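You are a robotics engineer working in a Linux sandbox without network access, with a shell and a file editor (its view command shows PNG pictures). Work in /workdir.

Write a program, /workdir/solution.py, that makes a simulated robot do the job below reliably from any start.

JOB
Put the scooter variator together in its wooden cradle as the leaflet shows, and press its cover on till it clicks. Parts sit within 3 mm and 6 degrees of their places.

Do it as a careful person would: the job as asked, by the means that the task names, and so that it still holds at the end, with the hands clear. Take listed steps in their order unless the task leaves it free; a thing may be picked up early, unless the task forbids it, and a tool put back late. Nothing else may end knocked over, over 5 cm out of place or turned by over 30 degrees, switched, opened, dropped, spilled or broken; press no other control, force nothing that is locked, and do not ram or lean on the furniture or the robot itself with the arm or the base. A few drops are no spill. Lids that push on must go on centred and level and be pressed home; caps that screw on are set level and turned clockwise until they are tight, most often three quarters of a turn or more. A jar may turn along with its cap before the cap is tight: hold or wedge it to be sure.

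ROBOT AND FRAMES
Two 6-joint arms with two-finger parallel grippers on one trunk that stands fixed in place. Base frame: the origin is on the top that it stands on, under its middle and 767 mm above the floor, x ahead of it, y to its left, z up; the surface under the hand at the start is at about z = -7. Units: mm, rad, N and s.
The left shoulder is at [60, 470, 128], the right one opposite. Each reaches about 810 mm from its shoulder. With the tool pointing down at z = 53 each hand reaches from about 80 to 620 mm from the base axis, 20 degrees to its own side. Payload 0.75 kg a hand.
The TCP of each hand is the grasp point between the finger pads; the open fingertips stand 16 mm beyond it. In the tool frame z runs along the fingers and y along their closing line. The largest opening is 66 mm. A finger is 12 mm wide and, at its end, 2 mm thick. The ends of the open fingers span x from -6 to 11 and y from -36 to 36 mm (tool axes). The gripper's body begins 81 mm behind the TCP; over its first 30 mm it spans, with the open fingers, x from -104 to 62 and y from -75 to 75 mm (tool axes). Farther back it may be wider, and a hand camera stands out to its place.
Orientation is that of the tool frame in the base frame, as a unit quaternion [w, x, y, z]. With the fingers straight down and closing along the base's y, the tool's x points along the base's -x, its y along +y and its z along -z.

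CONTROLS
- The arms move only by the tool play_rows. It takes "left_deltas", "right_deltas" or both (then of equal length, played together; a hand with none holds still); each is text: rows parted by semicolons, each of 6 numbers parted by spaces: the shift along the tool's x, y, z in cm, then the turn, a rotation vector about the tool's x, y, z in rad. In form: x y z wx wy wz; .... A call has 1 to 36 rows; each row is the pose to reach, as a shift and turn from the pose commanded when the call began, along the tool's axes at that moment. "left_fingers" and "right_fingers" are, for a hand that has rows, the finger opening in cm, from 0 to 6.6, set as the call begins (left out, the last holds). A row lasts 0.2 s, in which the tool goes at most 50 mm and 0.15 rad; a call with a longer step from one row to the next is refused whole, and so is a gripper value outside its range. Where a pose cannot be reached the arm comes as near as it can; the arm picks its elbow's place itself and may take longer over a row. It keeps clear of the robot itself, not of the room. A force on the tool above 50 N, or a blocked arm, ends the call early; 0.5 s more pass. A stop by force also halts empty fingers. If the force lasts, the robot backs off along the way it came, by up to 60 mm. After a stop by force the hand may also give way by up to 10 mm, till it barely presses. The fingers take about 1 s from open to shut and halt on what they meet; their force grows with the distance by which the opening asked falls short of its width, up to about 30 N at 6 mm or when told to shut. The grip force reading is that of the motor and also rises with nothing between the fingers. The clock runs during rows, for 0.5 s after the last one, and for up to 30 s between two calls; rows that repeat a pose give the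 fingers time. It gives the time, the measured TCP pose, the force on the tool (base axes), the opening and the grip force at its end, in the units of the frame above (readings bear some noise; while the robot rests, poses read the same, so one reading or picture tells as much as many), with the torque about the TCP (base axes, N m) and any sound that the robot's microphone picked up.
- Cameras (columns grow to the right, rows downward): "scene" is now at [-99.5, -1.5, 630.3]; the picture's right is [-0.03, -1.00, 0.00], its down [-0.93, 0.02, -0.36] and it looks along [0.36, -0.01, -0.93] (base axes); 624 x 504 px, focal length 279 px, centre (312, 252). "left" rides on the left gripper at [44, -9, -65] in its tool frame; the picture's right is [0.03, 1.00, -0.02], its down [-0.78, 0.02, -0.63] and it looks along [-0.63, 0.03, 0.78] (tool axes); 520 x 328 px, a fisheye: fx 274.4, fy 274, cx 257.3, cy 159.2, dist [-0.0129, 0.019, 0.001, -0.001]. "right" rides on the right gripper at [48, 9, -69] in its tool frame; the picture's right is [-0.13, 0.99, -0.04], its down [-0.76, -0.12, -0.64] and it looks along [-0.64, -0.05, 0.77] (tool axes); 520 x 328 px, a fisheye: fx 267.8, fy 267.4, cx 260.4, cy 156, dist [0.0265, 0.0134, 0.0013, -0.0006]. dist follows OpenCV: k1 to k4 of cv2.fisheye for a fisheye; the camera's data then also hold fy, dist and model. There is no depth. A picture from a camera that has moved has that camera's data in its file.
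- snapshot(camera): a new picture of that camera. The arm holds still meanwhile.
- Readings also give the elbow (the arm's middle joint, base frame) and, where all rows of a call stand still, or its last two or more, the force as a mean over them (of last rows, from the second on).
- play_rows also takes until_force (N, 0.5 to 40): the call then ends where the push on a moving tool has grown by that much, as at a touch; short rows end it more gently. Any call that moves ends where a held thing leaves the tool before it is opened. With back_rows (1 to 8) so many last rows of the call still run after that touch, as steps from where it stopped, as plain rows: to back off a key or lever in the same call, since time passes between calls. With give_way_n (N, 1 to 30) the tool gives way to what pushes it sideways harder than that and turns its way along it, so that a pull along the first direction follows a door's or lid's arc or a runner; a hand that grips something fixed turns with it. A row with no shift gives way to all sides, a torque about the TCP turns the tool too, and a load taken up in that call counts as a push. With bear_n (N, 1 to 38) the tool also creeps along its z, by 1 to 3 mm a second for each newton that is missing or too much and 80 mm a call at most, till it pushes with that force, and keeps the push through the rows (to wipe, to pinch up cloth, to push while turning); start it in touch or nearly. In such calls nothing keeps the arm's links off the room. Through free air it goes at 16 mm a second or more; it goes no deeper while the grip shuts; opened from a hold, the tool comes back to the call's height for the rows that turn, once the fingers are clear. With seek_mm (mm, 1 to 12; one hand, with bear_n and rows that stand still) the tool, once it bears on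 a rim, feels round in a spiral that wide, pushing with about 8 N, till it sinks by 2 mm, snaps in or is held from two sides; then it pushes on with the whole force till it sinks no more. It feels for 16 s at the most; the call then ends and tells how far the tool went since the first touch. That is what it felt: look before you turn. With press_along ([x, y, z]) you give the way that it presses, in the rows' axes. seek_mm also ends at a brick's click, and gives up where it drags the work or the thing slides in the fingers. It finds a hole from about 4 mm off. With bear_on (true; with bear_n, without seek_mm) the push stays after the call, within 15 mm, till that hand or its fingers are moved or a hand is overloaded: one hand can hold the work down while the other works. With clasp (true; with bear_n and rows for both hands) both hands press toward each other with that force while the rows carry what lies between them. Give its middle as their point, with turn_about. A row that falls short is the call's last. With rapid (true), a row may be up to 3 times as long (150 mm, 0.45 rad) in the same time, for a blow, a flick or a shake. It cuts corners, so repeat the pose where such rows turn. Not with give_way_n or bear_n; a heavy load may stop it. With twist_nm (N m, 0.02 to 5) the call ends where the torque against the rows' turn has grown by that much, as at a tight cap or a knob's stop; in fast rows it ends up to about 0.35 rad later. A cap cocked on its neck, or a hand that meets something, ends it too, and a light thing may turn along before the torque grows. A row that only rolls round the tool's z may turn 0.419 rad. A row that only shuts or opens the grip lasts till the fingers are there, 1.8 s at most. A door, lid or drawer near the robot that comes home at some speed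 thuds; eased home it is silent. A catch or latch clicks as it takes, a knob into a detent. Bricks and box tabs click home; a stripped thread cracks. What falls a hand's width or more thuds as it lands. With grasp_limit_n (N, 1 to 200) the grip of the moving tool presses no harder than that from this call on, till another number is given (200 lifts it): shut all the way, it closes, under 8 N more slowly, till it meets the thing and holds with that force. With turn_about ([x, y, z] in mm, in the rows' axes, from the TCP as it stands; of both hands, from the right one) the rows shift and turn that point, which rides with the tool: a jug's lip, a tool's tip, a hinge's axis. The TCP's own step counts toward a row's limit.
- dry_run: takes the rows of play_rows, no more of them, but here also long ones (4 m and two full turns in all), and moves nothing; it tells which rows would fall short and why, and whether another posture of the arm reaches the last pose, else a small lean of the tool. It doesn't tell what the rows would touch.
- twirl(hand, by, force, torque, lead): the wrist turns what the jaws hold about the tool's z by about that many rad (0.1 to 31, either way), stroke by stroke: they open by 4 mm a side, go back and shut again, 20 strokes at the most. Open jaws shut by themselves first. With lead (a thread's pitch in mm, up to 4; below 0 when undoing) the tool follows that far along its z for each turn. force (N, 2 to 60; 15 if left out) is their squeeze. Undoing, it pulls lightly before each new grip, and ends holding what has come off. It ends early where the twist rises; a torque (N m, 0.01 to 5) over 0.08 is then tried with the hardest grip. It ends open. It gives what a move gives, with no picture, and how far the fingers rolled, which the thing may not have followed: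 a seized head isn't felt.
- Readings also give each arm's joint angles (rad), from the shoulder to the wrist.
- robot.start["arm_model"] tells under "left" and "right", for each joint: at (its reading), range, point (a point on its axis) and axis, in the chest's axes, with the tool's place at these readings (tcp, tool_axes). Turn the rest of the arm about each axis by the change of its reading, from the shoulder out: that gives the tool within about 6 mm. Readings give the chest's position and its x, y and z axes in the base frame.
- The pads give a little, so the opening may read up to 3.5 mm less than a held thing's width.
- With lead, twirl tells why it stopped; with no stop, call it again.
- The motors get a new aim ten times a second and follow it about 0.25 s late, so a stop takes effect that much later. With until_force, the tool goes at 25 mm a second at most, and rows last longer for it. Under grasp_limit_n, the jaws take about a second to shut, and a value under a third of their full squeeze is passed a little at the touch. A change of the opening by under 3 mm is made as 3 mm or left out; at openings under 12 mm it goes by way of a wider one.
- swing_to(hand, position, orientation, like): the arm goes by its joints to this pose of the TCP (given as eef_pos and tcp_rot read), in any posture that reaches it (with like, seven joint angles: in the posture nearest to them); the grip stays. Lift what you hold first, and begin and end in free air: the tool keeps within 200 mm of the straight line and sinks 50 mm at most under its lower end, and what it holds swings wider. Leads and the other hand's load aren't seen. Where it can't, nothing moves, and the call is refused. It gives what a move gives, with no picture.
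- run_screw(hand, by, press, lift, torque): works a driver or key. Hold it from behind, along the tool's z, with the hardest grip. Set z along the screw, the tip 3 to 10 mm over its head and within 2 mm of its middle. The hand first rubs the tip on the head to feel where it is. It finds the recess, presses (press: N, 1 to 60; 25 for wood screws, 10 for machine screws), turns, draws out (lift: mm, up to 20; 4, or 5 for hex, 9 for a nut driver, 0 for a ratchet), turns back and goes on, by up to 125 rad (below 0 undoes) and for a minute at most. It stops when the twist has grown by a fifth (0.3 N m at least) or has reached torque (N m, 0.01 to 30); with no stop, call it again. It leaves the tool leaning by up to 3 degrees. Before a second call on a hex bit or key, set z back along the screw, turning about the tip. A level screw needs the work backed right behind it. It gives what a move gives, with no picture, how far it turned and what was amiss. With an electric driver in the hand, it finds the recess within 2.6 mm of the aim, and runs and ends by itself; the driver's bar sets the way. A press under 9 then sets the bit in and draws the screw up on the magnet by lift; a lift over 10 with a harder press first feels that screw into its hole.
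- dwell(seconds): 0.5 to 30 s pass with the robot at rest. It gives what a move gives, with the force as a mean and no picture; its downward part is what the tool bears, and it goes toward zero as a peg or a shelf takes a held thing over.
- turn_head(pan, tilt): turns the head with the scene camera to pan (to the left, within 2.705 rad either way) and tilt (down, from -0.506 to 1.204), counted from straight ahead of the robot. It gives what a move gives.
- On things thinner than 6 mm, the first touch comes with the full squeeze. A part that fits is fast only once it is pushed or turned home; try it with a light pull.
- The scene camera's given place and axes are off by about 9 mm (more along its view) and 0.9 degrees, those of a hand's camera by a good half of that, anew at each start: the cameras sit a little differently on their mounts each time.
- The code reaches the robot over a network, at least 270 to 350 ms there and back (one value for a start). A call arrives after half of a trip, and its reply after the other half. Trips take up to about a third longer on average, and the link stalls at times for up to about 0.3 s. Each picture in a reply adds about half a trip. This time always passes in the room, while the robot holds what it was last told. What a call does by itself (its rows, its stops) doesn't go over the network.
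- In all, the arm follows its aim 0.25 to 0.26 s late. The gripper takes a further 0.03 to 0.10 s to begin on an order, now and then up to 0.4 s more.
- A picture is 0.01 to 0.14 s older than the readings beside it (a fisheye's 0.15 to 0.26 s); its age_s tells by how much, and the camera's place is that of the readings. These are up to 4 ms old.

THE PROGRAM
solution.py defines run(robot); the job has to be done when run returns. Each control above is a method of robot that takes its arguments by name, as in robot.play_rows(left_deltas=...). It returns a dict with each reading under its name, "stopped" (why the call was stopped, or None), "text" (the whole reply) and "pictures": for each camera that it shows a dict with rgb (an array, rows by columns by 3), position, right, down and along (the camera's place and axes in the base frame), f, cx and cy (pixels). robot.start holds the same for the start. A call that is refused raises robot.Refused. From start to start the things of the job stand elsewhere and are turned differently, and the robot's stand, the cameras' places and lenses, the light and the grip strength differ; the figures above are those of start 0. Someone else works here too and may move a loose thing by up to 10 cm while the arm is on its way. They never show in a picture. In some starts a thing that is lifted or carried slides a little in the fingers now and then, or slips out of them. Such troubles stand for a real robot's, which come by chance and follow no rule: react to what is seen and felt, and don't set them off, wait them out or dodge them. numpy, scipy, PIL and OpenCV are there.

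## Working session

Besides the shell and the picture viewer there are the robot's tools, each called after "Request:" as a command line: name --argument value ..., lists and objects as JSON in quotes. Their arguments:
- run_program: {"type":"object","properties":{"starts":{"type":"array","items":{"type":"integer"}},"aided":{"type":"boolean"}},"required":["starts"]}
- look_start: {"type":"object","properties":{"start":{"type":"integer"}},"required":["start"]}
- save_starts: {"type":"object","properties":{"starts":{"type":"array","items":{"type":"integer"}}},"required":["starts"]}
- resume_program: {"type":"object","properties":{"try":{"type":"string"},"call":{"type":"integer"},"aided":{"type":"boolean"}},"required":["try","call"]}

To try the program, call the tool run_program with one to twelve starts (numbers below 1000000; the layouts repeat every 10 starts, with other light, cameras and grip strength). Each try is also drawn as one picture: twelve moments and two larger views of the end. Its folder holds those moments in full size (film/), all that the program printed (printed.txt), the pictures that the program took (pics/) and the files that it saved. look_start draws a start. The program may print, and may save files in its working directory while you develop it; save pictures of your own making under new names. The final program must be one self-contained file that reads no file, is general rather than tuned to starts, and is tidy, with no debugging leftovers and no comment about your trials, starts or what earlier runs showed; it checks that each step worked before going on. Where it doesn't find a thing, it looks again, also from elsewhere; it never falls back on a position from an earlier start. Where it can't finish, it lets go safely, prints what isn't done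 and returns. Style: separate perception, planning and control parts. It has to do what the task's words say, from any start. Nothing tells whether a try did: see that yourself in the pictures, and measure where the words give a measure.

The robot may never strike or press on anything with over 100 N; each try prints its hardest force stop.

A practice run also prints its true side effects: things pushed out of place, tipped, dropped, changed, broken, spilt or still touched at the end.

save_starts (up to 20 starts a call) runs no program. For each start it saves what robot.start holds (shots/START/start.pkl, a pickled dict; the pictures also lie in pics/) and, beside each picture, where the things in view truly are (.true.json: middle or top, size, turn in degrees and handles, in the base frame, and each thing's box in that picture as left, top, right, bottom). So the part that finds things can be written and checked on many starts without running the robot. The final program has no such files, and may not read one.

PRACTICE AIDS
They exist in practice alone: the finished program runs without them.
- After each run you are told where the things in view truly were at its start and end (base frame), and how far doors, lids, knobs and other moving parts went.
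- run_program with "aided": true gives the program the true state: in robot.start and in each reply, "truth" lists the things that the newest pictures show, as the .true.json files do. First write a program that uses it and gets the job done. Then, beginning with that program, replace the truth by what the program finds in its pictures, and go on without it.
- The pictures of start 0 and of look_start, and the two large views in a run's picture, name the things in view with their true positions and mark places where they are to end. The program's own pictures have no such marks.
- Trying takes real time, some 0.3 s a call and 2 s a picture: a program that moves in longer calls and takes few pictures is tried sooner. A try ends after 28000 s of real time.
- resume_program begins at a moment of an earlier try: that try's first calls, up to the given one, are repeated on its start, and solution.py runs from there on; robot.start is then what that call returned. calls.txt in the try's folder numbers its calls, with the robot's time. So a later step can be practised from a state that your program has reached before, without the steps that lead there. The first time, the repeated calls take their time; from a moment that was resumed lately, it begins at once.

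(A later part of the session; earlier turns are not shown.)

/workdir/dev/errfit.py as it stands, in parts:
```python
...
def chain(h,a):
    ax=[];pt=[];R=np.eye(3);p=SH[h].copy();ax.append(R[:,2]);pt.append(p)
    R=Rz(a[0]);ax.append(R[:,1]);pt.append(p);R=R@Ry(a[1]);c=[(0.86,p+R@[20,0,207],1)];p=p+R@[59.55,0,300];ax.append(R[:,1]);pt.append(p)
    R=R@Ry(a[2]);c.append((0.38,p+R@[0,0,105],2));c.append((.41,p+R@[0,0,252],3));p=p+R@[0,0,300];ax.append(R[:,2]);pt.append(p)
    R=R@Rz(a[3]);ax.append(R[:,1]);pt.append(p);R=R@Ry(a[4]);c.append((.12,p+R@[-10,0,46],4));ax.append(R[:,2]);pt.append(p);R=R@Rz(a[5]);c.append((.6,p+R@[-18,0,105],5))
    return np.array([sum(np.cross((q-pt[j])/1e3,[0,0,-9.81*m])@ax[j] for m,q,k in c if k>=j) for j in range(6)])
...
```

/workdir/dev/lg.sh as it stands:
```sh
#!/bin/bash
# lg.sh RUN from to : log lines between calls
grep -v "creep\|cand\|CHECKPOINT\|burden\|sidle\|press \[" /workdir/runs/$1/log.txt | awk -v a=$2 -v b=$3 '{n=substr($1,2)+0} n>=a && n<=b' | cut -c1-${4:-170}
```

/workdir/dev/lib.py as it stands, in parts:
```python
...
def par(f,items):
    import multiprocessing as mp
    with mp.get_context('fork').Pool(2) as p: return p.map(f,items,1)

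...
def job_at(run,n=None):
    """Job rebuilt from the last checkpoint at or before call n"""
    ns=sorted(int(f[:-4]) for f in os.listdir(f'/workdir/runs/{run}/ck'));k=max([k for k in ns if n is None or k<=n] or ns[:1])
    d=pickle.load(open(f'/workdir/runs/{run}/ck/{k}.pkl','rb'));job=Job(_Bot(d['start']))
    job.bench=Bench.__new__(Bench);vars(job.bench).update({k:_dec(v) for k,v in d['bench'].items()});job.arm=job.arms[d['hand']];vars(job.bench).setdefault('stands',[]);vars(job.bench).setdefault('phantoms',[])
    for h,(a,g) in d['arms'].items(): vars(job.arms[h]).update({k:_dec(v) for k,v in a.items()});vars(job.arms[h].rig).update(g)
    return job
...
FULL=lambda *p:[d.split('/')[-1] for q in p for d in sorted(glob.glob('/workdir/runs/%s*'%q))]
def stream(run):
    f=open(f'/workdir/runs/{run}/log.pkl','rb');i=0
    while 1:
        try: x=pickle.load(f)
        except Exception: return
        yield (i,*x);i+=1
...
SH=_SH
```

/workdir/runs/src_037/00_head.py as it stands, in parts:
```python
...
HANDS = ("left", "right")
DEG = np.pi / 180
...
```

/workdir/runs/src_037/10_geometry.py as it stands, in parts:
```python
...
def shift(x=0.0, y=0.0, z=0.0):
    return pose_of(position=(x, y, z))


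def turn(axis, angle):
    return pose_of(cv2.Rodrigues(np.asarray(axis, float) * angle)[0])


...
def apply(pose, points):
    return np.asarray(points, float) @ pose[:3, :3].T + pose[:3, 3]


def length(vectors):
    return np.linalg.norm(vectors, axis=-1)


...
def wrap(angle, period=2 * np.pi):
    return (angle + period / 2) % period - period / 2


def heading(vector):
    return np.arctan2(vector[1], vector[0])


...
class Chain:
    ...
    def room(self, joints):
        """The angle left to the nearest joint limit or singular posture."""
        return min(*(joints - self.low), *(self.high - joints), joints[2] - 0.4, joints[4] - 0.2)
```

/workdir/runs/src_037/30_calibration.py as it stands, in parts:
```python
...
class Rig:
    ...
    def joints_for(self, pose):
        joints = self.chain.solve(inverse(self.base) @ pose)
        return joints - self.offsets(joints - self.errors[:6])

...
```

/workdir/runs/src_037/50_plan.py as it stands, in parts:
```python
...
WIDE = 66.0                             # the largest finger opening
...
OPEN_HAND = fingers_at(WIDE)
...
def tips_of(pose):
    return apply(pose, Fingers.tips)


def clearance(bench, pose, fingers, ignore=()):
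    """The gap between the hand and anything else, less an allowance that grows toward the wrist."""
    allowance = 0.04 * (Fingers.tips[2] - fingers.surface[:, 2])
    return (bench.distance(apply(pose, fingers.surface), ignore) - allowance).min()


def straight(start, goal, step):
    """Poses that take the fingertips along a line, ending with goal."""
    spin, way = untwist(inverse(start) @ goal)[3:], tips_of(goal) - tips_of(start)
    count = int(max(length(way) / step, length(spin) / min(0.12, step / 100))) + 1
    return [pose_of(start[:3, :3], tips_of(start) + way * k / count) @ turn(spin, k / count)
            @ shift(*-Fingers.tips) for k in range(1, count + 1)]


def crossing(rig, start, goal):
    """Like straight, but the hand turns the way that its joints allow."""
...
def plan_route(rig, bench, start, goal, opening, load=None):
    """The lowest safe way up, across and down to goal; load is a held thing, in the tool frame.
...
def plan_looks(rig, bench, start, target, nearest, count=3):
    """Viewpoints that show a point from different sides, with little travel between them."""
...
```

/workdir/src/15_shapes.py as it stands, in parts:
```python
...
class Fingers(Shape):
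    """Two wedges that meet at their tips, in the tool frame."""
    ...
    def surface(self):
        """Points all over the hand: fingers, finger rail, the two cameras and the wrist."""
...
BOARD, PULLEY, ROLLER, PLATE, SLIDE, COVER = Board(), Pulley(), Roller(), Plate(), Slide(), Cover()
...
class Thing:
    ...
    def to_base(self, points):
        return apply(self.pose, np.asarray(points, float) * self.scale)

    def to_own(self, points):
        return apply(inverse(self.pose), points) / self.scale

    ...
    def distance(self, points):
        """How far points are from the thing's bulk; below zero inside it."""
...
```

View /tmp/a.png

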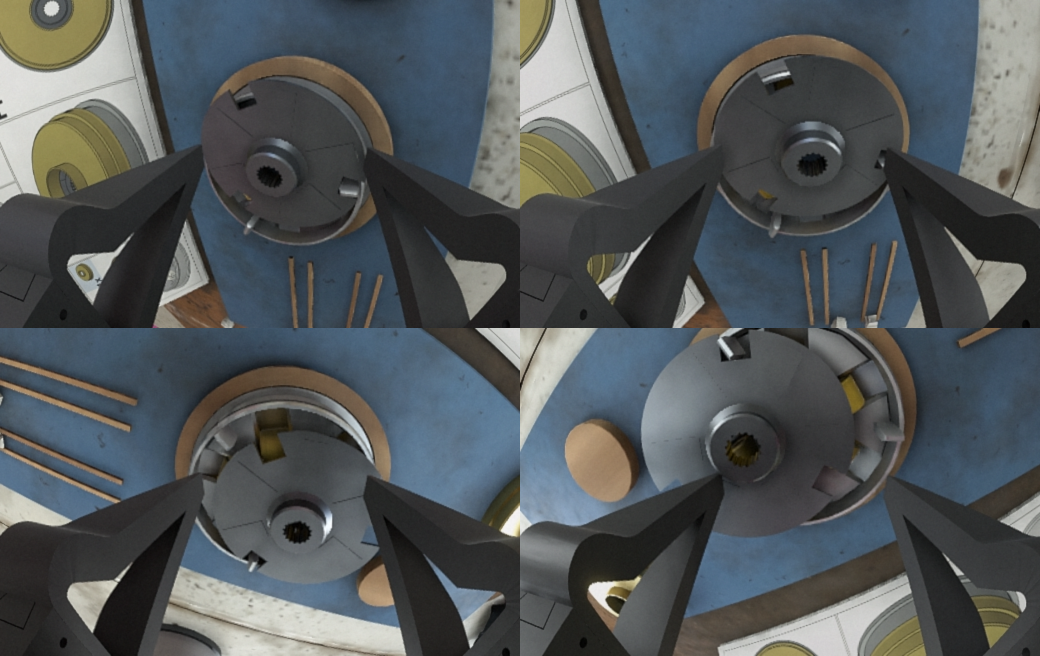

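```bash
cd /workdir; cat src/25_fit.py | head -30; grep -n "SETBACK" runs/039_start104/log.txt | cut -c1-110; echo; grep -h -A12 "centre " runs/039_start1*/log.txt | grep "centre\|off\|grip\|plate r" | cut -c1-120 | head -40
```

```text
# ======================================================================================
# Perception: fitting edge models
# ======================================================================================

FOUND = 0.36        # the least match that counts as seeing a part
SURE = 0.5          # a match that leaves no doubt
SIGHT_STEPS = np.r_[0.5, np.arange(1, 12), np.arange(12, 48, 1.6)]


def visible_edges(thing, view, blockers=()):
    """Points, pixels, picture normals and pixels per mm of the edge samples that a view shows."""
    edges = np.vstack([thing.shape.edges, thing.shape.outlines(thing.to_own(view.eye))])
    edges = edges[view.shows(thing.to_base(edges[:, :3]))]
    points = thing.to_base(edges[:, :3])
    sight = points[:, None] + unit(view.eye - points)[:, None] * SIGHT_STEPS[:, None]
    free = ~np.any([body.contains(sight).any(1) for body in (thing, *blockers)], axis=0)
    points, tangents = points[free], edges[free, 3:] @ thing.pose[:3, :3].T
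    pixels = view.project(points)
    along = view.project(points + 0.5 * tangents) - view.project(points - 0.5 * tangents)
    return points, pixels, unit(along)[:, ::-1] * (1, -1), length(along)


def doubled(normals):
    return np.c_[normals[:, 0] ** 2 - normals[:, 1] ** 2, 2 * normals[:, 0] * normals[:, 1]]


def nearest_edges(view, pixels, normals, reach):
    """For each sample, how far along its normal the picture's edge lies, and how sure that is."""
    offsets = np.arange(-reach - 0.5, reach + 0.6, 0.5)
    profile = view.edge_strength(pixels[:, None] + normals[:, None] * offsets[:, None], normals[:, None])
55:[115 235] SETBACK injected
223:[320 576] SETBACK injected
306:[429 759] SETBACK injected
324:[459 834] SETBACK the left hand found no free way
348:[552 1020] SETBACK the left hand found no free way
364:[635 1184] SETBACK the left hand found no free way
382:[661 1236] SETBACK the slide piece has shifted in the fingers
407:[696 1294] SETBACK the fingers missed the slide piece
425:[727 1371] SETBACK the left hand found no free way
451:[824 1561] SETBACK injected
542:[955 1831] SETBACK the left hand found no place to look from
611:[1050 2009] SETBACK injected

[421 794] centre right yaw -189 pitch 8 room 0.57 -> yaw -189 pitch 8 room 0.57 w 26.4/35.4
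[431 815]     off -0.37
[718 1530] centre right yaw -40 pitch 8 room 0.58 -> yaw -40 pitch 8 room 0.58 w 26.4/35.4
[728 1567]     off -0.37
[327 589] centre right yaw -263 pitch -8 room 0.59 -> yaw -263 pitch -8 room 0.59 w 26.8/35.8
[336 607]     off 0.30
[907 1742] centre left yaw 52 pitch 0 room 0.75 -> yaw 52 pitch -0 room 0.75 w 26.8/35.8
[916 1756]     off -0.25
[917 1757]   grip -0.4 [-0.13 -0.07  0.52  0.25  0.21 -0.04]
[722 1672] centre right yaw -73 pitch 8 room 0.61 -> yaw -73 pitch 8 room 0.61 w 26.6/35.6
[732 1693]     off -0.39
[870 1973] centre left yaw 17 pitch 0 room 0.71 -> yaw 17 pitch 0 room 0.71 w 26.6/35.6
[879 1987]     off 0.48
[916 2033] centre left yaw -13 pitch 0 room 0.72 -> yaw -13 pitch 0 room 0.72 w 26.6/35.6
[924 2045]     off 0.02
[925 2046]   grip -0.9 [ 0.3   0.08  0.75 -0.1   0.01  0.19]
[933 2061]     plate r 0.33 a -50.9 z -0.04 yaw -0.5 tilt 0.3
[1025 2221] centre right yaw -57 pitch 8 room 0.59 -> yaw -57 pitch 8 room 0.59 w 26.6/35.6
[1034 2233]     off -0.07
[1035 2234]   grip -0.9 [-0.04  0.33 -0.02 -0.01  0.33  0.19]
[1043 2249] centre right yaw -57 pitch 8 room 0.59 -> yaw -57 pitch 8 room 0.59 w 26.6/35.6
[1052 2262]     off -0.94
[1092 2312] centre right yaw -57 pitch 8 room 0.59 -> yaw -57 pitch 8 room 0.59 w 26.6/35.6
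[1100 2325]     off -0.63
[1171 2496] centre left yaw -88 pitch 0 room 0.71 -> yaw -88 pitch -0 room 0.71 w 26.6/35.6
[1179 2513]     off 0.36
[1229 2607] centre left yaw 47 pitch 0 room 0.71 -> yaw 47 pitch 0 room 0.71 w 26.6/35.6
[1238 2622]     off 0.15
[1239 2623]   grip -0.9 [-0.22 -0.01  0.59  0.08 -0.26 -0.11]
[1247 2638] centre left yaw -13 pitch 0 room 0.71 -> yaw -13 pitch 0 room 0.71 w 26.6/35.6
[1256 2664]     off 0.61
[1297 2714] centre left yaw -13 pitch 0 room 0.71 -> yaw -13 pitch 0 room 0.71 w 26.6/35.6
[1306 2748]     off -0.27
[2338 5350] centre right yaw 47 pitch -8 room 0.62 -> yaw 47 pitch -8 room 0.62 w 26.6/35.6
[2350 5386]     off -0.07
[2351 5387]   grip -0.9 [ 0.96 -0.01  0.85 -0.26 -0.93 -0.17]
[2359 5406] centre right yaw 33 pitch -8 room 0.60 -> yaw 33 pitch -8 room 0.60 w 26.6/35.6
[2368 5436]     off 0.28
[359 638] centre right yaw -263 pitch -8 room 0.66 -> yaw -263 pitch -8 room 0.66 w 26.9/35.9
[368 653]     off 0.02
```

```bash
cd /workdir && grep -h "    plate r" runs/039_start1*/log.txt | awk '{print $5}' | tr '\n' ' '; echo; grep -h "    off " runs/039_start1*/log.txt | awk '{a=$4<0?-$4:$4; n++; if(a>1.5)b++; if(a>1)c++} END{print n,b,c}'; grep -c "no longer where" runs/037*/log.txt runs/023*/log.txt | tr '\n' ' '; cat dev/sum.sh
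```

```text
0.45 0.59 0.36 0.53 0.33 0.41 0.33 0.24 0.50 0.44 0.38 0.42 0.32 0.65 0.54 0.10 0.48 0.33 0.16 0.05 0.02 0.10 0.05 0.34 0.19 0.07 0.28 0.49 0.49 0.22 0.31 0.09 0.27 0.30 0.43 0.37 0.46 0.34 0.16 0.32 0.33 0.34 0.99 0.33 0.39 0.63 0.08 0.12 0.29 0.66 0.83 0.33 0.67 0.72 0.65 0.53 0.49 0.76 0.49 0.74 0.66 0.81 0.33 0.15 0.59 0.37 0.49 0.47 0.42 0.52 0.42 0.39 0.21 0.25 0.45 0.61 0.78 0.51 0.46 0.56 0.56 0.50 0.59 0.58 0.86 0.88 0.63 0.58 0.71 0.53 0.30 0.89 0.16 0.19 0.44 0.20 0.24 0.70 
190  4
runs/037_start100/log.txt:1 runs/037_start91/log.txt:0 runs/037_start92/log.txt:0 runs/037_start93/log.txt:0 runs/037_start94/log.txt:0 runs/037_start95/log.txt:0 runs/037_start96/log.txt:0 runs/037_start97/log.txt:1 runs/037_start98/log.txt:0 runs/037_start99/log.txt:0 runs/023_start71/log.txt:0 runs/023_start72/log.txt:1 runs/023_start73/log.txt:0 runs/023_start74/log.txt:1 runs/023_start75/log.txt:0 runs/023_start76/log.txt:0 runs/023_start77/log.txt:0 runs/023_start78/log.txt:0 runs/023_start79/log.txt:0 runs/023_start80/log.txt:0 #!/bin/bash
# sum.sh RUNPREFIX : notable events per try
cd /workdir; for d in runs/$1*; do echo "== $d $(grep prepared $d/log.txt|cut -d' ' -f3-) $(tail -1 $d/log.txt)"; python3 - $d/log.txt <<'P'
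import sys,re
last=None;seen={};prev=''
for l in open(sys.argv[1]):
    l=l.rstrip();k=None
    if re.search('SETB|REFU|Trace|Error|looked round|stray|slipped|!!',l): k=l
    if 'snap' in l: k=l[:12]+' snap after '+prev.split(']')[-2][-22:]
    m=re.search(r'down left (\S+)',l)
    if m and float(m[1])>1: k=l
    m=re.search(r'held \[([^]]*)\] \[([^]]*)\] (\S+)',l)
    if m and (max(abs(float(x)) for x in m[1].split())>0.8 or max(abs(float(x)) for x in m[2].split())>3 or float(m[3])<.45): k=l
    if 'seen' in l and 'False' in l: k=l
    if 'burden' in l: k=l
    if k:
        key=re.sub(r'[-\d. ]+','',k);seen[key]=seen.get(key,0)+1
        if seen[key]<4: print(k[:150])
    prev=l
P
done
```

```bash
cd /workdir && dev/lg.sh 039_start104 400 830 150 | grep -v "seen r 2\|track\|plate r\|review\|  off" | head -60; dev/lg.sh 039_start104 925 960 150| grep -v "seen r\|track\|plate r\|review\|  off"
```

```text
[408 721]     seen r 37.68 a 0.3 z 3.32 yaw -0.4 tilt 0.9 0.76/322 True
[414 735]   examined [-96.12 158.08   8.33] [ 0.01 -0.01  1.  ] 0.76
[414 735] insert slide piece [-96.12 158.08   8.33] left yaw -184 pitch 0 room 0.64 -> yaw -53 pitch 0 room 0.60 w 15.1/24.1
[416 741]   hover [ 0.42  0.32 -0.19 -0.01  0.01 -0.72] 0.89
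[425 752]   grip -1.1 [-0.3  -0.63  1.36  0.02  0.04 -0.13]
[427 756] !! injected drop slide piece [162.88 137.06  47.33]
[429 759] SETBACK injected
[437 774]     seen r 37.58 a 0.6 z 3.28 yaw -0.7 tilt 0.5 0.79/406 True
[443 804]   looked round; missing 0
[449 818]   examined [-146.21  192.21   -4.1 ] [-1.   -0.   -0.01] 0.53
[449 818] turn slide piece [-146.21  192.21   -4.1 ] left yaw -140 pitch 40 room 0.85 -> yaw 0 pitch -47 room 0.74 w 15.1/24.1 [-83.4   68.68   7.28] 
[451 823]   hover [ 0.13  0.26  0.21 -0.67 -0.   -0.01] 0.67
[458 832]   grip -1.1 [-0.41 -1.02  1.19  0.38 -0.09  0.09]
[459 834] SETBACK the left hand found no free way
[535 990]     seen r 37.57 a 0.5 z 3.43 yaw -1.1 tilt 0.7 0.82/416 True
[541 1003]   examined [-147.29  192.22   -4.46] [-1.   -0.02 -0.  ] 0.59
[541 1003] turn slide piece [-147.29  192.22   -4.46] left yaw -141 pitch 40 room 0.85 -> yaw 0 pitch -46 room 0.74 w 15.1/24.1 [-83.47  68.74   7.28]
[543 1008]   hover [ 0.14 -0.16  0.18 -1.51 -0.02 -0.  ] 0.73
[551 1018]   grip -1.1 [-0.16  0.13  0.61  0.26 -0.2   0.02]
[552 1020] SETBACK the left hand found no free way
[629 1170]     seen r 38.04 a 0.5 z 2.98 yaw -0.1 tilt 1.2 0.75/298 True
[635 1184]   examined [-147.52  191.69   -4.31] [-1.   -0.   -0.01] 0.57
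[635 1184] turn slide piece [-147.52  191.69   -4.31] left yaw 40 pitch -40 room 0.30 -> yaw -180 pitch 46 room 0.80 w 15.1/24.1 [-83.43  68.71   7.28
[635 1184] SETBACK the left hand found no free way
[642 1203]     seen r 37.52 a 0.3 z 3.43 yaw -0.9 tilt 0.2 0.80/419 True
[648 1216]   examined [-50.   117.67   5.78] [-0.01 -0.01  1.  ] 0.37
[648 1216] insert slide piece [-50.   117.67   5.78] left yaw -179 pitch 0 room 0.68 -> yaw -173 pitch -1 room 0.78 w 15.1/24.1
[650 1222]   hover [-3.29 -0.36  0.02  0.    0.   -0.73] 0.30
[658 1232]   grip -0.7 [-0.04 -0.55  0.76 -0.2   0.02  0.15]
[661 1236]   held [-4.2  -0.43  0.52] [-1.24 -0.61  1.01] 0.34 pulley [-0.   -0.01] 0.10 0.80
[661 1236] SETBACK the slide piece has shifted in the fingers
[681 1266]     seen r 37.81 a 0.7 z 3.35 yaw -0.6 tilt 0.6 0.77/361 True
[687 1278]   examined [-55.31 118.08   9.75] [0.34 0.94 0.05] 0.62
[687 1278] turn slide piece [-55.31 118.08   9.75] left yaw -75 pitch 30 room 0.63 -> yaw -30 pitch -51 room 0.64 w 12.7/16.7 [-83.43  68.71   7.28] [
[689 1285]   hover [ 0.15 -0.04  0.78  0.42  1.15  0.06] 0.88
[696 1294]   grip -12.7 [-0.81  0.13  1.05  0.55  0.13  0.13]
[696 1294] SETBACK the fingers missed the slide piece
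[704 1309]     seen r 37.64 a 0.3 z 3.92 yaw -0.6 tilt 1.2 0.78/318 True
[710 1338]   looked round; missing 0
[716 1350]   examined [-147.95  191.92   -4.64] [-1. -0. -0.] 0.59
[716 1350] turn slide piece [-147.95  191.92   -4.64] left yaw 40 pitch -40 room 0.30 -> yaw -180 pitch 46 room 0.81 w 15.1/24.1 [-83.43  68.71   7.28
[719 1361]   hover [ 0.35 -0.04 -1.04  0.14  0.    0.  ] 0.69
[726 1370]   grip -1.1 [-0.08  0.44  0.48  0.2   0.19  0.03]
[727 1371] SETBACK the left hand found no free way
[804 1524]     seen r 37.56 a 0.2 z 3.65 yaw -1.3 tilt 0.4 0.79/403 True
[810 1539]   examined [-148.23  190.64   -4.47] [-1.   -0.   -0.01] 0.59
[810 1539] turn slide piece [-148.23  190.64   -4.47] left yaw -51 pitch 8 room 0.68 -> yaw -180 pitch 8 room 0.69 w 14.8/23.8 [-83.48  68.75   6.24] 
[812 1545]   hover [ 0.16  0.24  0.05 -1.64 -0.01 -0.01] 0.81
[820 1555]   grip -0.8 [ 0.22 -0.06  1.34  0.3   0.1  -0.46]
[822 1558] !! injected drop slide piece [ 92.41 206.06  42.81]
[824 1561] SETBACK injected
[931 1786]   examined [-125.25  223.78   -2.83] [-0.01 -0.   -1.  ] 0.56
[931 1786] turn slide piece [-125.25  223.78   -2.83] left yaw -167 pitch 40 room 0.73 -> yaw -0 pitch -46 room 0.73 w 15.1/24.1 [-83.48  68.75   6.24
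[933 1792]   hover [ 0.23 -0.11  0.15 -0.01 -0.   -1.34] 0.72
[941 1802]   grip -1.1 [-0.45 -0.84  1.38  0.23  0.02  0.08]
[955 1831] SETBACK the left hand found no place to look from
```

```bash
cd /workdir && sed -n 55,105p src/10_geometry.py; dev/lg.sh 039_start104 941 1000 150| grep -v "seen r\|track\|plate r\|review\|  off"; ls runs/039_start104/ck | sort -n | tr '\n' ' '; sed -n 942,960p runs/039_start104/calls.txt | cut -c1-80
```

```text
def grid(*axes):
    """All combinations of the given values, one to a row."""
    return np.stack(np.meshgrid(*axes, indexing="ij"), -1).reshape(-1, len(axes)).astype(float)


class Chain:
    """Kinematics of one arm: waist, shoulder, elbow and a spherical wrist."""

    def __init__(self, start, hand):
        model = start["arm_model"][hand]
        self.used = [k for k, axis in enumerate(model["axis"]) if any(axis)]
        to_zero, points, axes = np.eye(4), [], []
        for k in self.used:
            point, axis = np.array(model["point"][k]), unit(np.array(model["axis"][k]))
            points.append(apply(to_zero, point))
            axes.append(to_zero[:3, :3] @ axis)
            to_zero = to_zero @ shift(*point) @ turn(axis, -model["at"][k]) @ shift(*-point)
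        self.signs = np.sign(np.sum(axes, axis=1))
        self.low, self.high = np.sort(np.array(model["range"])[self.used].T * self.signs, axis=0)
        chest = np.round(start["chest position"])
        self.shoulder = chest + points[1]
        self.upper = (points[2] - points[1]) * (1, 0, 1)
        self.fore = length(points[4] - points[2])
        self.hand = length(apply(to_zero, model["tcp"]) - points[4])
        axes = Rotation.from_matrix(np.transpose(model["tool_axes"])).as_matrix()
        self.start_pose = pose_of(axes, chest + model["tcp"])

    def forward(self, joints):
        a = joints
        elbow = shift(*self.shoulder) @ turn(Z, a[0]) @ turn(Y, a[1]) @ shift(*self.upper)
        wrist = elbow @ turn(Y, a[2]) @ shift(z=self.fore)
        return wrist @ turn(Z, a[3]) @ turn(Y, a[4]) @ turn(Z, a[5]) @ shift(z=self.hand)

    def solve(self, pose):
        """Joint angles for a tool pose, elbow up; a pose too far away stretches the arm."""
        wrist = pose[:3, 3] - self.hand * pose[:3, 2] - self.shoulder
        upper, crook = length(self.upper), np.arctan2(self.upper[0], self.upper[2])
        cosine = (wrist @ wrist - upper ** 2 - self.fore ** 2) / (2 * upper * self.fore)
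        bend = np.arccos(np.clip(cosine, -1, 1))
        inner = np.arctan2(self.fore * np.sin(bend), upper + self.fore * np.cos(bend))
        waist, lift = heading(wrist), np.arctan2(length(wrist[:2]), wrist[2]) - inner - crook
        m = (turn(Z, waist) @ turn(Y, lift + bend + crook))[:3, :3].T @ pose[:3, :3]
        return np.array([waist, lift, bend + crook, np.arctan2(m[1, 2], m[0, 2]),
                         np.arccos(np.clip(m[2, 2], -1, 1)), np.arctan2(m[2, 1], -m[2, 0])])

    def room(self, joints):
        """The angle left to the nearest joint limit or singular posture."""
        return min(*(joints - self.low), *(self.high - joints), joints[2] - 0.4, joints[4] - 0.2)


[941 1802]   grip -1.1 [-0.45 -0.84  1.38  0.23  0.02  0.08]
[955 1831] SETBACK the left hand found no place to look from
[968 1859]   examined [-81.73  69.34   6.64] [ 1.   -0.01  0.01] 0.62
[968 1859] turn slide piece [-81.73  69.34   6.64] left yaw -2 pitch 24 room 0.80 -> yaw -0 pitch -49 room 0.70 w 15.1/24.1 [-83.48  68.75   7.29] [ 0
[970 1865]   hover [ 0.02 -0.06  0.15  0.72 -0.01  0.01] 0.82
[978 1875]   grip -1.1 [-0.42  0.35  0.9   0.08 -0.22  0.08]
[996 1910]   examined [-86.43  67.16   7.9 ] [-0.03 -0.01  1.  ] 0.73
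[996 1910] insert slide piece [-86.43  67.16   7.9 ] left yaw -182 pitch -0 room 0.74 -> yaw -174 pitch -2 room 0.77 w 15.1/24.1
[998 1920]   hover [ 0.47  0.2  -0.11 -0.02 -0.    0.45] 0.86
60.pkl 100.pkl 128.pkl 161.pkl 196.pkl 230.pkl 263.pkl 299.pkl 327.pkl 408.pkl 443.pkl 535.pkl 629.pkl 642.pkl 681.pkl 710.pkl 804.pkl 838.pkl 865.pkl 907.pkl 953.pkl 962.pkl 990.pkl 1029.pkl 1057.pkl 1095.pkl 1129.pkl 942 1804.0 s play_rows
943 1809.4 s play_rows
944 1814.1 s play_rows
945 1815.2 s play_rows
946 1816.2 s play_rows
947 1817.3 s play_rows
948 1818.4 s play_rows
949 1819.5 s play_rows
950 1820.6 s play_rows
951 1820.9 s snapshot
952 1822.7 s play_rows
953 1825.0 s play_rows
954 1830.9 s play_rows
955 1831.3 s snapshot
956 1833.6 s play_rows
957 1836.0 s play_rows
958 1836.4 s snapshot
959 1839.9 s play_rows
960 1840.3 s snapshot
```

```bash
cd /workdir && cat > /tmp/t.py <<'E'
from lib import *
job=job_at('039_start104',953);b=job.bench;arm=job.arm;rig=arm.rig
print(arm.joints,tips_of(arm.pose),arm.opening)
p=[p for p in b.loose if p.shape is SLIDE][0]
def why(start,goal,opening=WIDE):
    fingers=Fingers(opening);top=max(tips_of(start)[2], tips_of(goal)[2])
    for more in (-np.inf,0,50,120):
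        up, over = (shift(z=max(0, top + more - tips_of(pose)[2])) @ pose for pose in (start, goal))
        across=crossing(rig,up,over);route = [*straight(start, up, 20)[:-1], up, *across[:-1], over, *straight(over, goal, 20)]
        J=np.array([rig.joints_for(q) for q in [start,*route]]);rooms=[rig.chain.room(j) for j in J]
        print('   ',more,'room %.2f'%min(rooms),J[np.argmin(rooms)],'step %.2f'%np.abs(np.diff(J,axis=0)).max(),'gap %.1f'%min(clearance(b,q,fingers) for q in [up,*across]))
for near in (135,145,155):
    pose=arm.pose
    for g in plan_looks(rig,b,arm.pose,p.position,near):
        r=plan_route(rig,b,pose,g,WIDE);print(near,rig.joints_for(g),tips_of(g),r is not None)
        if r: pose=g
        else: why(pose,g)
E
dev/py /tmp/t.py
```

```text
[-1.74  0.35  1.94  0.84  1.19 -2.23] [151.48  95.25  40.11] 17.8
135 [-1.38  0.27  1.79 -0.03  1.06 -2.44] [135.18  72.25  42.84] False
    -inf room 0.62 [-1.38  0.27  1.79 -0.03  1.06 -2.44] step 0.10 gap -39.0
    0 room 0.62 [-1.38  0.27  1.79 -0.03  1.06 -2.44] step 0.10 gap -38.9
    50 room 0.62 [-1.38  0.2   1.7  -0.03  1.21 -2.44] step 0.09 gap -36.7
    120 room 0.62 [-1.38  0.15  1.54 -0.03  1.43 -2.44] step 0.08 gap -33.8
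135 [-1.08  0.09  2.14 -0.66  0.67 -2.68] [168.34  88.    46.69] False
    -inf room 0.38 [-1.08  0.09  2.14 -0.66  0.67 -2.68] step 0.10 gap -33.7
    0 room 0.38 [-1.08  0.09  2.14 -0.66  0.67 -2.68] step 0.10 gap -33.1
    50 room 0.24 [-1.08 -0.    2.06 -0.56  0.82 -2.81] step 0.08 gap -27.2
    120 room 0.10 [-1.08 -0.09  1.91 -0.48  1.03 -2.95] step 0.07 gap -21.1
135 [-1.34 -0.02  2.27 -0.22  0.48 -1.2 ] [122.   109.06  40.  ] True
145 [-1.39  0.27  1.76 -0.03  1.09 -2.45] [132.57  67.73  51.37] False
    -inf room 0.61 [-1.39  0.27  1.76 -0.03  1.09 -2.45] step 0.10 gap -39.1
    0 room 0.61 [-1.39  0.27  1.76 -0.03  1.09 -2.45] step 0.09 gap -38.7
    50 room 0.61 [-1.39  0.21  1.67 -0.03  1.24 -2.45] step 0.09 gap -36.7
    120 room 0.61 [-1.38  0.16  1.49 -0.03  1.46 -2.45] step 0.08 gap -34.2
145 [-1.07  0.08  2.12 -0.64  0.7  -2.7 ] [172.55  87.35  55.73] False
    -inf room 0.36 [-1.07  0.08  2.12 -0.64  0.7  -2.7 ] step 0.09 gap -33.9
    0 room 0.36 [-1.07  0.08  2.12 -0.64  0.7  -2.7 ] step 0.09 gap -32.5
    50 room 0.23 [-1.07 -0.01  2.04 -0.55  0.85 -2.83] step 0.08 gap -26.9
    120 room 0.10 [-1.07 -0.09  1.88 -0.48  1.06 -2.96] step 0.07 gap -20.6
145 [-1.35 -0.06  2.28 -0.2   0.5  -1.24] [116.78 112.38  47.86] True
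155 [-1.42  0.23  1.79 -0.03  1.1  -1.96] [116.43  76.93  59.9 ] False
    -inf room 0.83 [-1.74  0.35  1.94  0.84  1.19 -2.23] step 0.12 gap -36.3
    0 room 0.83 [-1.74  0.35  1.94  0.84  1.19 -2.23] step 0.12 gap -35.1
    50 room 0.83 [-1.74  0.35  1.94  0.84  1.19 -2.23] step 0.11 gap -32.6
    120 room 0.66 [-1.59  0.15  1.53  0.37  1.54 -1.91] step 0.10 gap -29.6
155 [-1.04  0.23  1.86 -0.6   1.05 -2.28] [168.7   73.87  64.78] False
    -inf room 0.76 [-1.12  0.28  1.75 -0.39  1.15 -2.3 ] step 0.11 gap -33.0
    0 room 0.77 [-1.08  0.25  1.81 -0.49  1.11 -2.29] step 0.11 gap -33.9
    50 room 0.69 [-1.04  0.16  1.78 -0.56  1.18 -2.37] step 0.10 gap -35.8
    120 room 0.57 [-1.04  0.1   1.62 -0.53  1.37 -2.48] step 0.09 gap -34.0
155 [-1.17 -0.04  2.23 -0.5   0.73 -0.35] [126.74 131.58  55.72] False
    -inf room 0.53 [-1.17 -0.04  2.23 -0.5   0.73 -0.35] step 0.18 gap -12.8
    0 room 0.53 [-1.17 -0.04  2.23 -0.5   0.73 -0.35] step 0.18 gap -11.6
    50 room 0.53 [-1.17 -0.04  2.23 -0.5   0.73 -0.35] step 0.16 gap -7.3
    120 room 0.53 [-1.17 -0.04  2.23 -0.5   0.73 -0.35] step 0.14 gap -1.8
```

```bash
cd /workdir && grep -n -A32 "^class Fingers" src/*.py | cut -d- -f3- ; cat > /tmp/t.py <<'E'
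from lib import *
job=job_at('039_start104',953);b=job.bench;arm=job.arm;rig=arm.rig
p=[p for p in b.loose if p.shape is SLIDE][0]
start=arm.pose;goal=plan_looks(rig,b,arm.pose,p.position,135)[0];shoulder=rig.chain.shoulder;F=OPEN_HAND
def in_the_open(pose):
        spot = b.board.to_base((-15, 150 * np.sign(shoulder[1]), 120))
        swing = turn(Z, heading(spot - shoulder) - heading(tips_of(pose) - shoulder))
        return shift(*spot) @ swing @ shift(*-tips_of(pose)) @ pose
def show(across):
  for q in across:
    pts=apply(q,F.surface);d=b.distance(pts);j=rig.joints_for(q);print(tips_of(q),j,'%.2f'%rig.chain.room(j),'%.0f'%clearance(b,q,F),F.surface[d.argmin()],pts[d.argmin()])
show([start]+crossing(rig,start,goal)[::2]);print()
show([pose for pair in itertools.pairwise([start,in_the_open(start),in_the_open(goal),goal]) for pose in crossing(rig,*pair)][::2])
E
dev/py /tmp/t.py
```

```text
src/15_shapes.py:274:class Fingers(Shape):
    """Two wedges that meet at their tips, in the tool frame."""
    tips = np.array([3.3, 0.25, 16.0])

    def __init__(self, opening):
        super().__init__()
        self.half = opening / 2

    def section(self, depth):
        """The corners of the finger on the +y side, this far behind its tip."""
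        bulge = np.interp(depth, (0, 55, 62, 70, 80), (0, 0, 4, 5, 1))
        back, front = -2 - 0.39 * depth, 8.5 + 0.27 * depth + bulge
        inner, outer = self.half + 0.11 * depth, self.half + min(1.8 + 0.47 * depth, 31)
        return np.array([(x, y, self.tips[2] - depth) for x, y in
                         ((back, inner), (front, inner), (front, outer), (back, outer))])

    @cached_property
    def edges(self):
        outline = np.vstack([lines((-19.72, 5.05, -34.57), (-1.62, 0, 15.43), spacing=2),
                             lines((-0.5, 0, 15.43), (7, 0, 15.43), spacing=0.5),
                             lines((8.42, 2.24, 14.43), (13.0, 12.41, -8.57), spacing=1)])
        return mirrored(outline + (0, self.half, 0, 0, 0, 0)) + (0, self.tips[1], 0, 0, 0, 0)

    @cached_property
    def surface(self):
        """Points all over the hand: fingers, finger rail, the two cameras and the wrist."""
        rims = [lines(*self.section(depth), self.section(depth)[0], spacing=3 + depth / 4)[:, :3]
                for depth in (0, 5, 10, 16, 24, 36, 50, 70)]
        corners = [self.section(depth) for depth in (0, 3, 6, 10, 15, 20, 28, 36, 46, 58, 70)]
        blocks = [grid((-25, 0, 25), (50, 75), (-66, -95)), grid((38, 64), (0, 24), (-60, -92)),
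                  grid((-107, -85, -60), (0, 24), (-92,)), grid((-117,), (0, 24), (-120,)),
                  grid((-80, -40, 0, 40), (0, 40), (-140,)), grid((-45, 0, 45), (0, 45), (-180, -230))]
        side = np.vstack([*rims, *corners, *blocks])
[151.48  95.25  40.11] [-1.74  0.35  1.94  0.84  1.19 -2.23] 0.83 2 [ -45.  -45. -230.] [  6.22  46.75 243.68]
[149.85  92.95  40.38] [-1.7   0.35  1.89  0.75  1.19 -2.23] 0.82 -10 [  45.  -45. -180.] [ -7.24  33.16 158.48]
[146.59  88.35  40.93] [-1.63  0.34  1.81  0.57  1.2  -2.26] 0.80 -39 [  45.  -45. -230.] [ -3.75   4.42 227.09]
[143.33  83.75  41.47] [-1.56  0.33  1.76  0.39  1.19 -2.3 ] 0.75 -10 [  45.    0. -230.] [ 17.21  29.81 249.89]
[140.07  79.15  42.02] [-1.49  0.32  1.74  0.23  1.16 -2.36] 0.70 16 [  45.    0. -230.] [ 55.91  23.86 270.3 ]
[136.81  74.55  42.57] [-1.41  0.29  1.76  0.06  1.1  -2.41] 0.64 27 [ -3.17 -36.21  13.  ] [169.94  58.38  47.18]

[162.83 113.35  56.89] [-1.71  0.28  1.98  0.83  1.22 -2.22] 0.83 13 [   0.  -45. -230.] [-11.37  56.93 227.31]
[185.53 149.54  90.45] [-1.65  0.15  2.04  0.8   1.29 -2.18] 0.87 29 [  45.  -45. -230.] [-13.19  72.48 227.83]
[208.23 185.73 124.01] [-1.57  0.02  2.08  0.77  1.36 -2.12] 0.84 47 [  45.  -45. -230.] [ 18.48  89.87 262.24]
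[208.23 185.73 124.01] [-1.48  0.02  1.99  0.6   1.37 -2.17] 0.82 49 [  45.  -45. -230.] [ 60.84  71.51 295.86]
[208.23 185.73 124.01] [-1.38  0.01  1.94  0.44  1.37 -2.23] 0.83 83 [  45.  -45. -230.] [108.39  67.02 324.61]
[208.23 185.73 124.01] [-1.28 -0.01  1.92  0.28  1.35 -2.3 ] 0.76 113 [ 8.5 34.8 16. ] [178.26 203.15 119.61]
[208.23 185.73 124.01] [-1.18 -0.05  1.93  0.13  1.3  -2.37] 0.69 116 [ 8.5 34.8 16. ] [174.92 195.95 121.31]
[208.23 185.73 124.01] [-1.08 -0.09  1.97 -0.03  1.24 -2.43] 0.62 119 [ 8.5 33.  16. ] [175.15 188.13 124.01]
[183.88 147.91  96.95] [-1.19  0.02  1.94 -0.03  1.16 -2.45] 0.60 81 [  8.5 -34.8  16. ] [215.39 131.7   96.95]
[159.53 110.08  69.89] [-1.29  0.14  1.88 -0.03  1.1  -2.45] 0.60 42 [  8.5 -34.8  16. ] [189.3   90.87  69.89]
[135.18  72.25  42.84] [-1.38  0.27  1.79 -0.03  1.06 -2.44] 0.62 26 [ -4.34 -37.62  10.  ] [171.8   59.93  48.84]
```

```bash
cd /workdir && cat dev/ed.py; cat > /tmp/t.py <<'E'
from lib import *
for run in FULL('037'):
    i,name,k,r=next(stream(run));T=r['truth']
    if run.endswith('100'): print({t['name']:(t.get('size'),t.get('centre')) for t in T if t['name'] not in SH and 'roller' not in t['name'] and 'slide' not in t['name']})
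    b=job_at(run,0).bench
    print(run,[(t['name'][:8],b.board.to_own(np.array(t['centre'])).round(),t.get('size'),round(wrap(t.get('yaw',0)-heading(b.board.pose[:,0])/DEG,180)),t.get('tilt')) for t in T if 'leaf' in t['name'] or 'rag' in t['name']])
E
dev/py /tmp/t.py
```

```text
def sub(f,a,b):
    f='/workdir/src/'+[x for x in __import__('os').listdir('/workdir/src') if x.startswith(f)][0] if f[:2].isdigit() else f
    s=open(f).read();assert s.count(a)==1,(f,a,s.count(a));open(f,'w').write(s.replace(a,b))
def between(f,a,b,new):
    """replace from the start of a up to the start of b (None = end)"""
    f='/workdir/src/'+[x for x in __import__('os').listdir('/workdir/src') if x.startswith(f)][0] if f[:2].isdigit() else f
    s=open(f).read();assert s.count(a)==1,(f,a,s.count(a));i=s.index(a);j=s.index(b,i+1) if b else len(s);open(f,'w').write(s[:i]+new+s[j:])
{'variator cover': ([100.0, 100.0, 29.0], [334.0, -180.0, 19.0]), 'variator pulley': ([103.0, 103.0, 38.0], [302.0, 24.0, 25.0]), 'blue parts board': ([534.0, 219.0, 25.0], [302.0, 24.0, 5.0]), 'variator leaflet': ([436.0, 200.0, 276.0], [523.0, 10.0, 131.0])}
037_start100 [('variator', array([224., -11., 128.]), [436.0, 200.0, 276.0], 90, 0)]
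037_start91 [('variator', array([220.,  -8., 128.]), [434.0, 199.0, 274.0], -89, 0), ('rag', array([ -26., -438.,    8.]), None, -6, None)]
037_start92 [('variator', array([217.,  -8., 125.]), [436.0, 200.0, 275.0], -90, 0), ('rag', array([ -25., -432.,    7.]), None, -6, None)]
037_start93 [('variator', array([209.,  -6., 117.]), [426.0, 195.0, 269.0], -90, 0), ('rag', array([ -27., -415.,    6.]), None, -4, None)]
037_start94 [('variator', array([228., -24., 118.]), [413.0, 189.0, 261.0], 89, 0)]
037_start95 [('variator', array([230.,  -4., 108.]), [389.0, 178.0, 246.0], -88, 0), ('rag', array([ -21., -422.,    7.]), None, -1, None)]
037_start96 [('rag', array([ -29., -430.,    7.]), None, -6, None), ('variator', array([224., -24., 116.]), [411.0, 188.0, 259.0], 89, 0)]
037_start97 [('variator', array([226.,  -7., 120.]), [417.0, 191.0, 263.0], -89, 0), ('rag', array([ -26., -431.,    7.]), None, -7, None)]
037_start98 [('rag', array([ -38., -433.,    7.]), None, -7, None), ('variator', array([218., -24., 111.]), [389.0, 178.0, 246.0], 89, 0)]
037_start99 [('variator', array([218.,  28., 124.]), [436.0, 200.0, 276.0], -89, 0), ('rag', array([ -22., -421.,    8.]), None, -6, None)]
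```

```bash
cd /workdir && for r in 037_start100 037_start97 023_start72 023_start74; do grep -B2 "no longer where" runs/$r/log.txt | cut -c1-130; done; cat > /tmp/t.py <<'E'
from lib import *
# things that jump while the hand is far away
def f(run):
    last={};out=[]
    for i,name,k,r in stream(run):
        if isinstance(r,str): continue
        for t in r.get('truth') or []:
            if 'centre' not in t: continue
            if 'cover' in t['name'] or 'plate' in t['name'] or 'board' in t['name'] or 'rag' in t['name']:
                c=np.array(t['centre'])
                if t['name'] in last and length(c-last[t['name']])>12 and name=='play_rows' and min(length(np.array(r[h+'_eef_pos'])-c) for h in HANDS)>25: out.append((i,t['name'],last[t['name']],c))
                last[t['name']]=c
    return run,out
for x in par(f,FULL('037','023')):
    if x[1]: print(x)
E
dev/py /tmp/t.py
```

```text
[355 621] turn slide piece [-128.14   57.32   -3.18] left yaw -91 pitch 40 room 0.37 -> yaw -90 pitch -51 room 0.35 w 14.5/23.5 [-
[358 634]   hover [-0.52 -0.04 -1.74 -0.09  3.57 -0.03] 0.15
[358 634] SETBACK the slide piece is no longer where it was
[132 244] insert roller [ 93.94 239.72  10.34] left yaw -66 pitch -16 room 0.45 -> yaw -203 pitch 8 room 0.65 w 13.8/22.8
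[134 248]   hover [-2.55 -2.28 -0.02  0.   -0.01 -5.44] 0.09
[134 248] SETBACK the roller is no longer where it was
[67 153]   track [ 0.12 -0.68  0.03 -0.23  0.17 -0.11] 0.83
[69 161]   hover [ 0.79  2.74  0.08  0.   -0.03  1.05] 0.04
[69 161] SETBACK the roller is no longer where it was
[377 662] insert slide piece [-97.36 156.58   8.26] left yaw -4 pitch 0 room 0.62 -> yaw 7 pitch -0 room 0.77 w 15.0/24.0
[380 673]   hover [-2.9  -1.12  0.02  0.01  0.    0.92] 0.02
[380 673] SETBACK the slide piece is no longer where it was
('037_start100', [(552, 'variator cover', array([ 334., -180.,   38.]), array([301.,  23.,  75.])), (589, 'variator cover', array([302.,  25.,  48.]), array([302.,  24.,  66.]))])
('037_start93', [(558, 'variator cover', array([ 367., -164.,   45.]), array([285.,  28.,  83.]))])
('037_start94', [(478, 'variator cover', array([ 325., -142.,   18.]), array([ 325., -142.,   35.]))])
('037_start95', [(457, 'variator cover', array([ 354., -157.,   20.]), array([ 353., -157.,   38.])), (458, 'variator cover', array([ 353., -157.,   38.]), array([289.,  51.,  77.]))])
('037_start96', [(434, 'variator cover', array([364., -69.,  22.]), array([363., -66.,  34.])), (435, 'variator cover', array([363., -66.,  34.]), array([286.,  95.,  82.]))])
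('037_start97', [(1036, 'variator cover', array([277.,  21.,  63.]), array([279.,  22.,  77.]))])
('037_start98', [(454, 'variator cover', array([ 342., -155.,   20.]), array([ 340., -158.,   35.])), (455, 'variator cover', array([ 340., -158.,   35.]), array([257.,  47.,  75.]))])
('037_start99', [(454, 'variator cover', array([ 323., -201.,   20.]), array([ 321., -202.,   38.]))])
('023_start74', [(322, 'ramp plate', array([207., -79.,  36.]), array([209., -68.,  19.]))])
('023_start75', [(485, 'variator cover', array([ 353., -158.,   40.]), array([291.,  53.,  79.]))])
('023_start76', [(468, 'variator cover', array([364., -68.,  33.]), array([290.,  98.,  80.])), (502, 'variator cover', array([289.,  98.,  52.]), array([288.,  98.,  68.])), (503, 'variator cover', array([288.,  98.,  68.]), array([287.,  98.,  81.]))])
('023_start78', [(475, 'variator cover', array([ 343., -155.,   38.]), array([256.,  48.,  79.]))])
('023_start80', [(548, 'variator cover', array([ 334., -180.,   19.]), array([ 336., -178.,   41.])), (549, 'variator cover', array([ 336., -178.,   41.]), array([301.,  23.,  76.]))])
```

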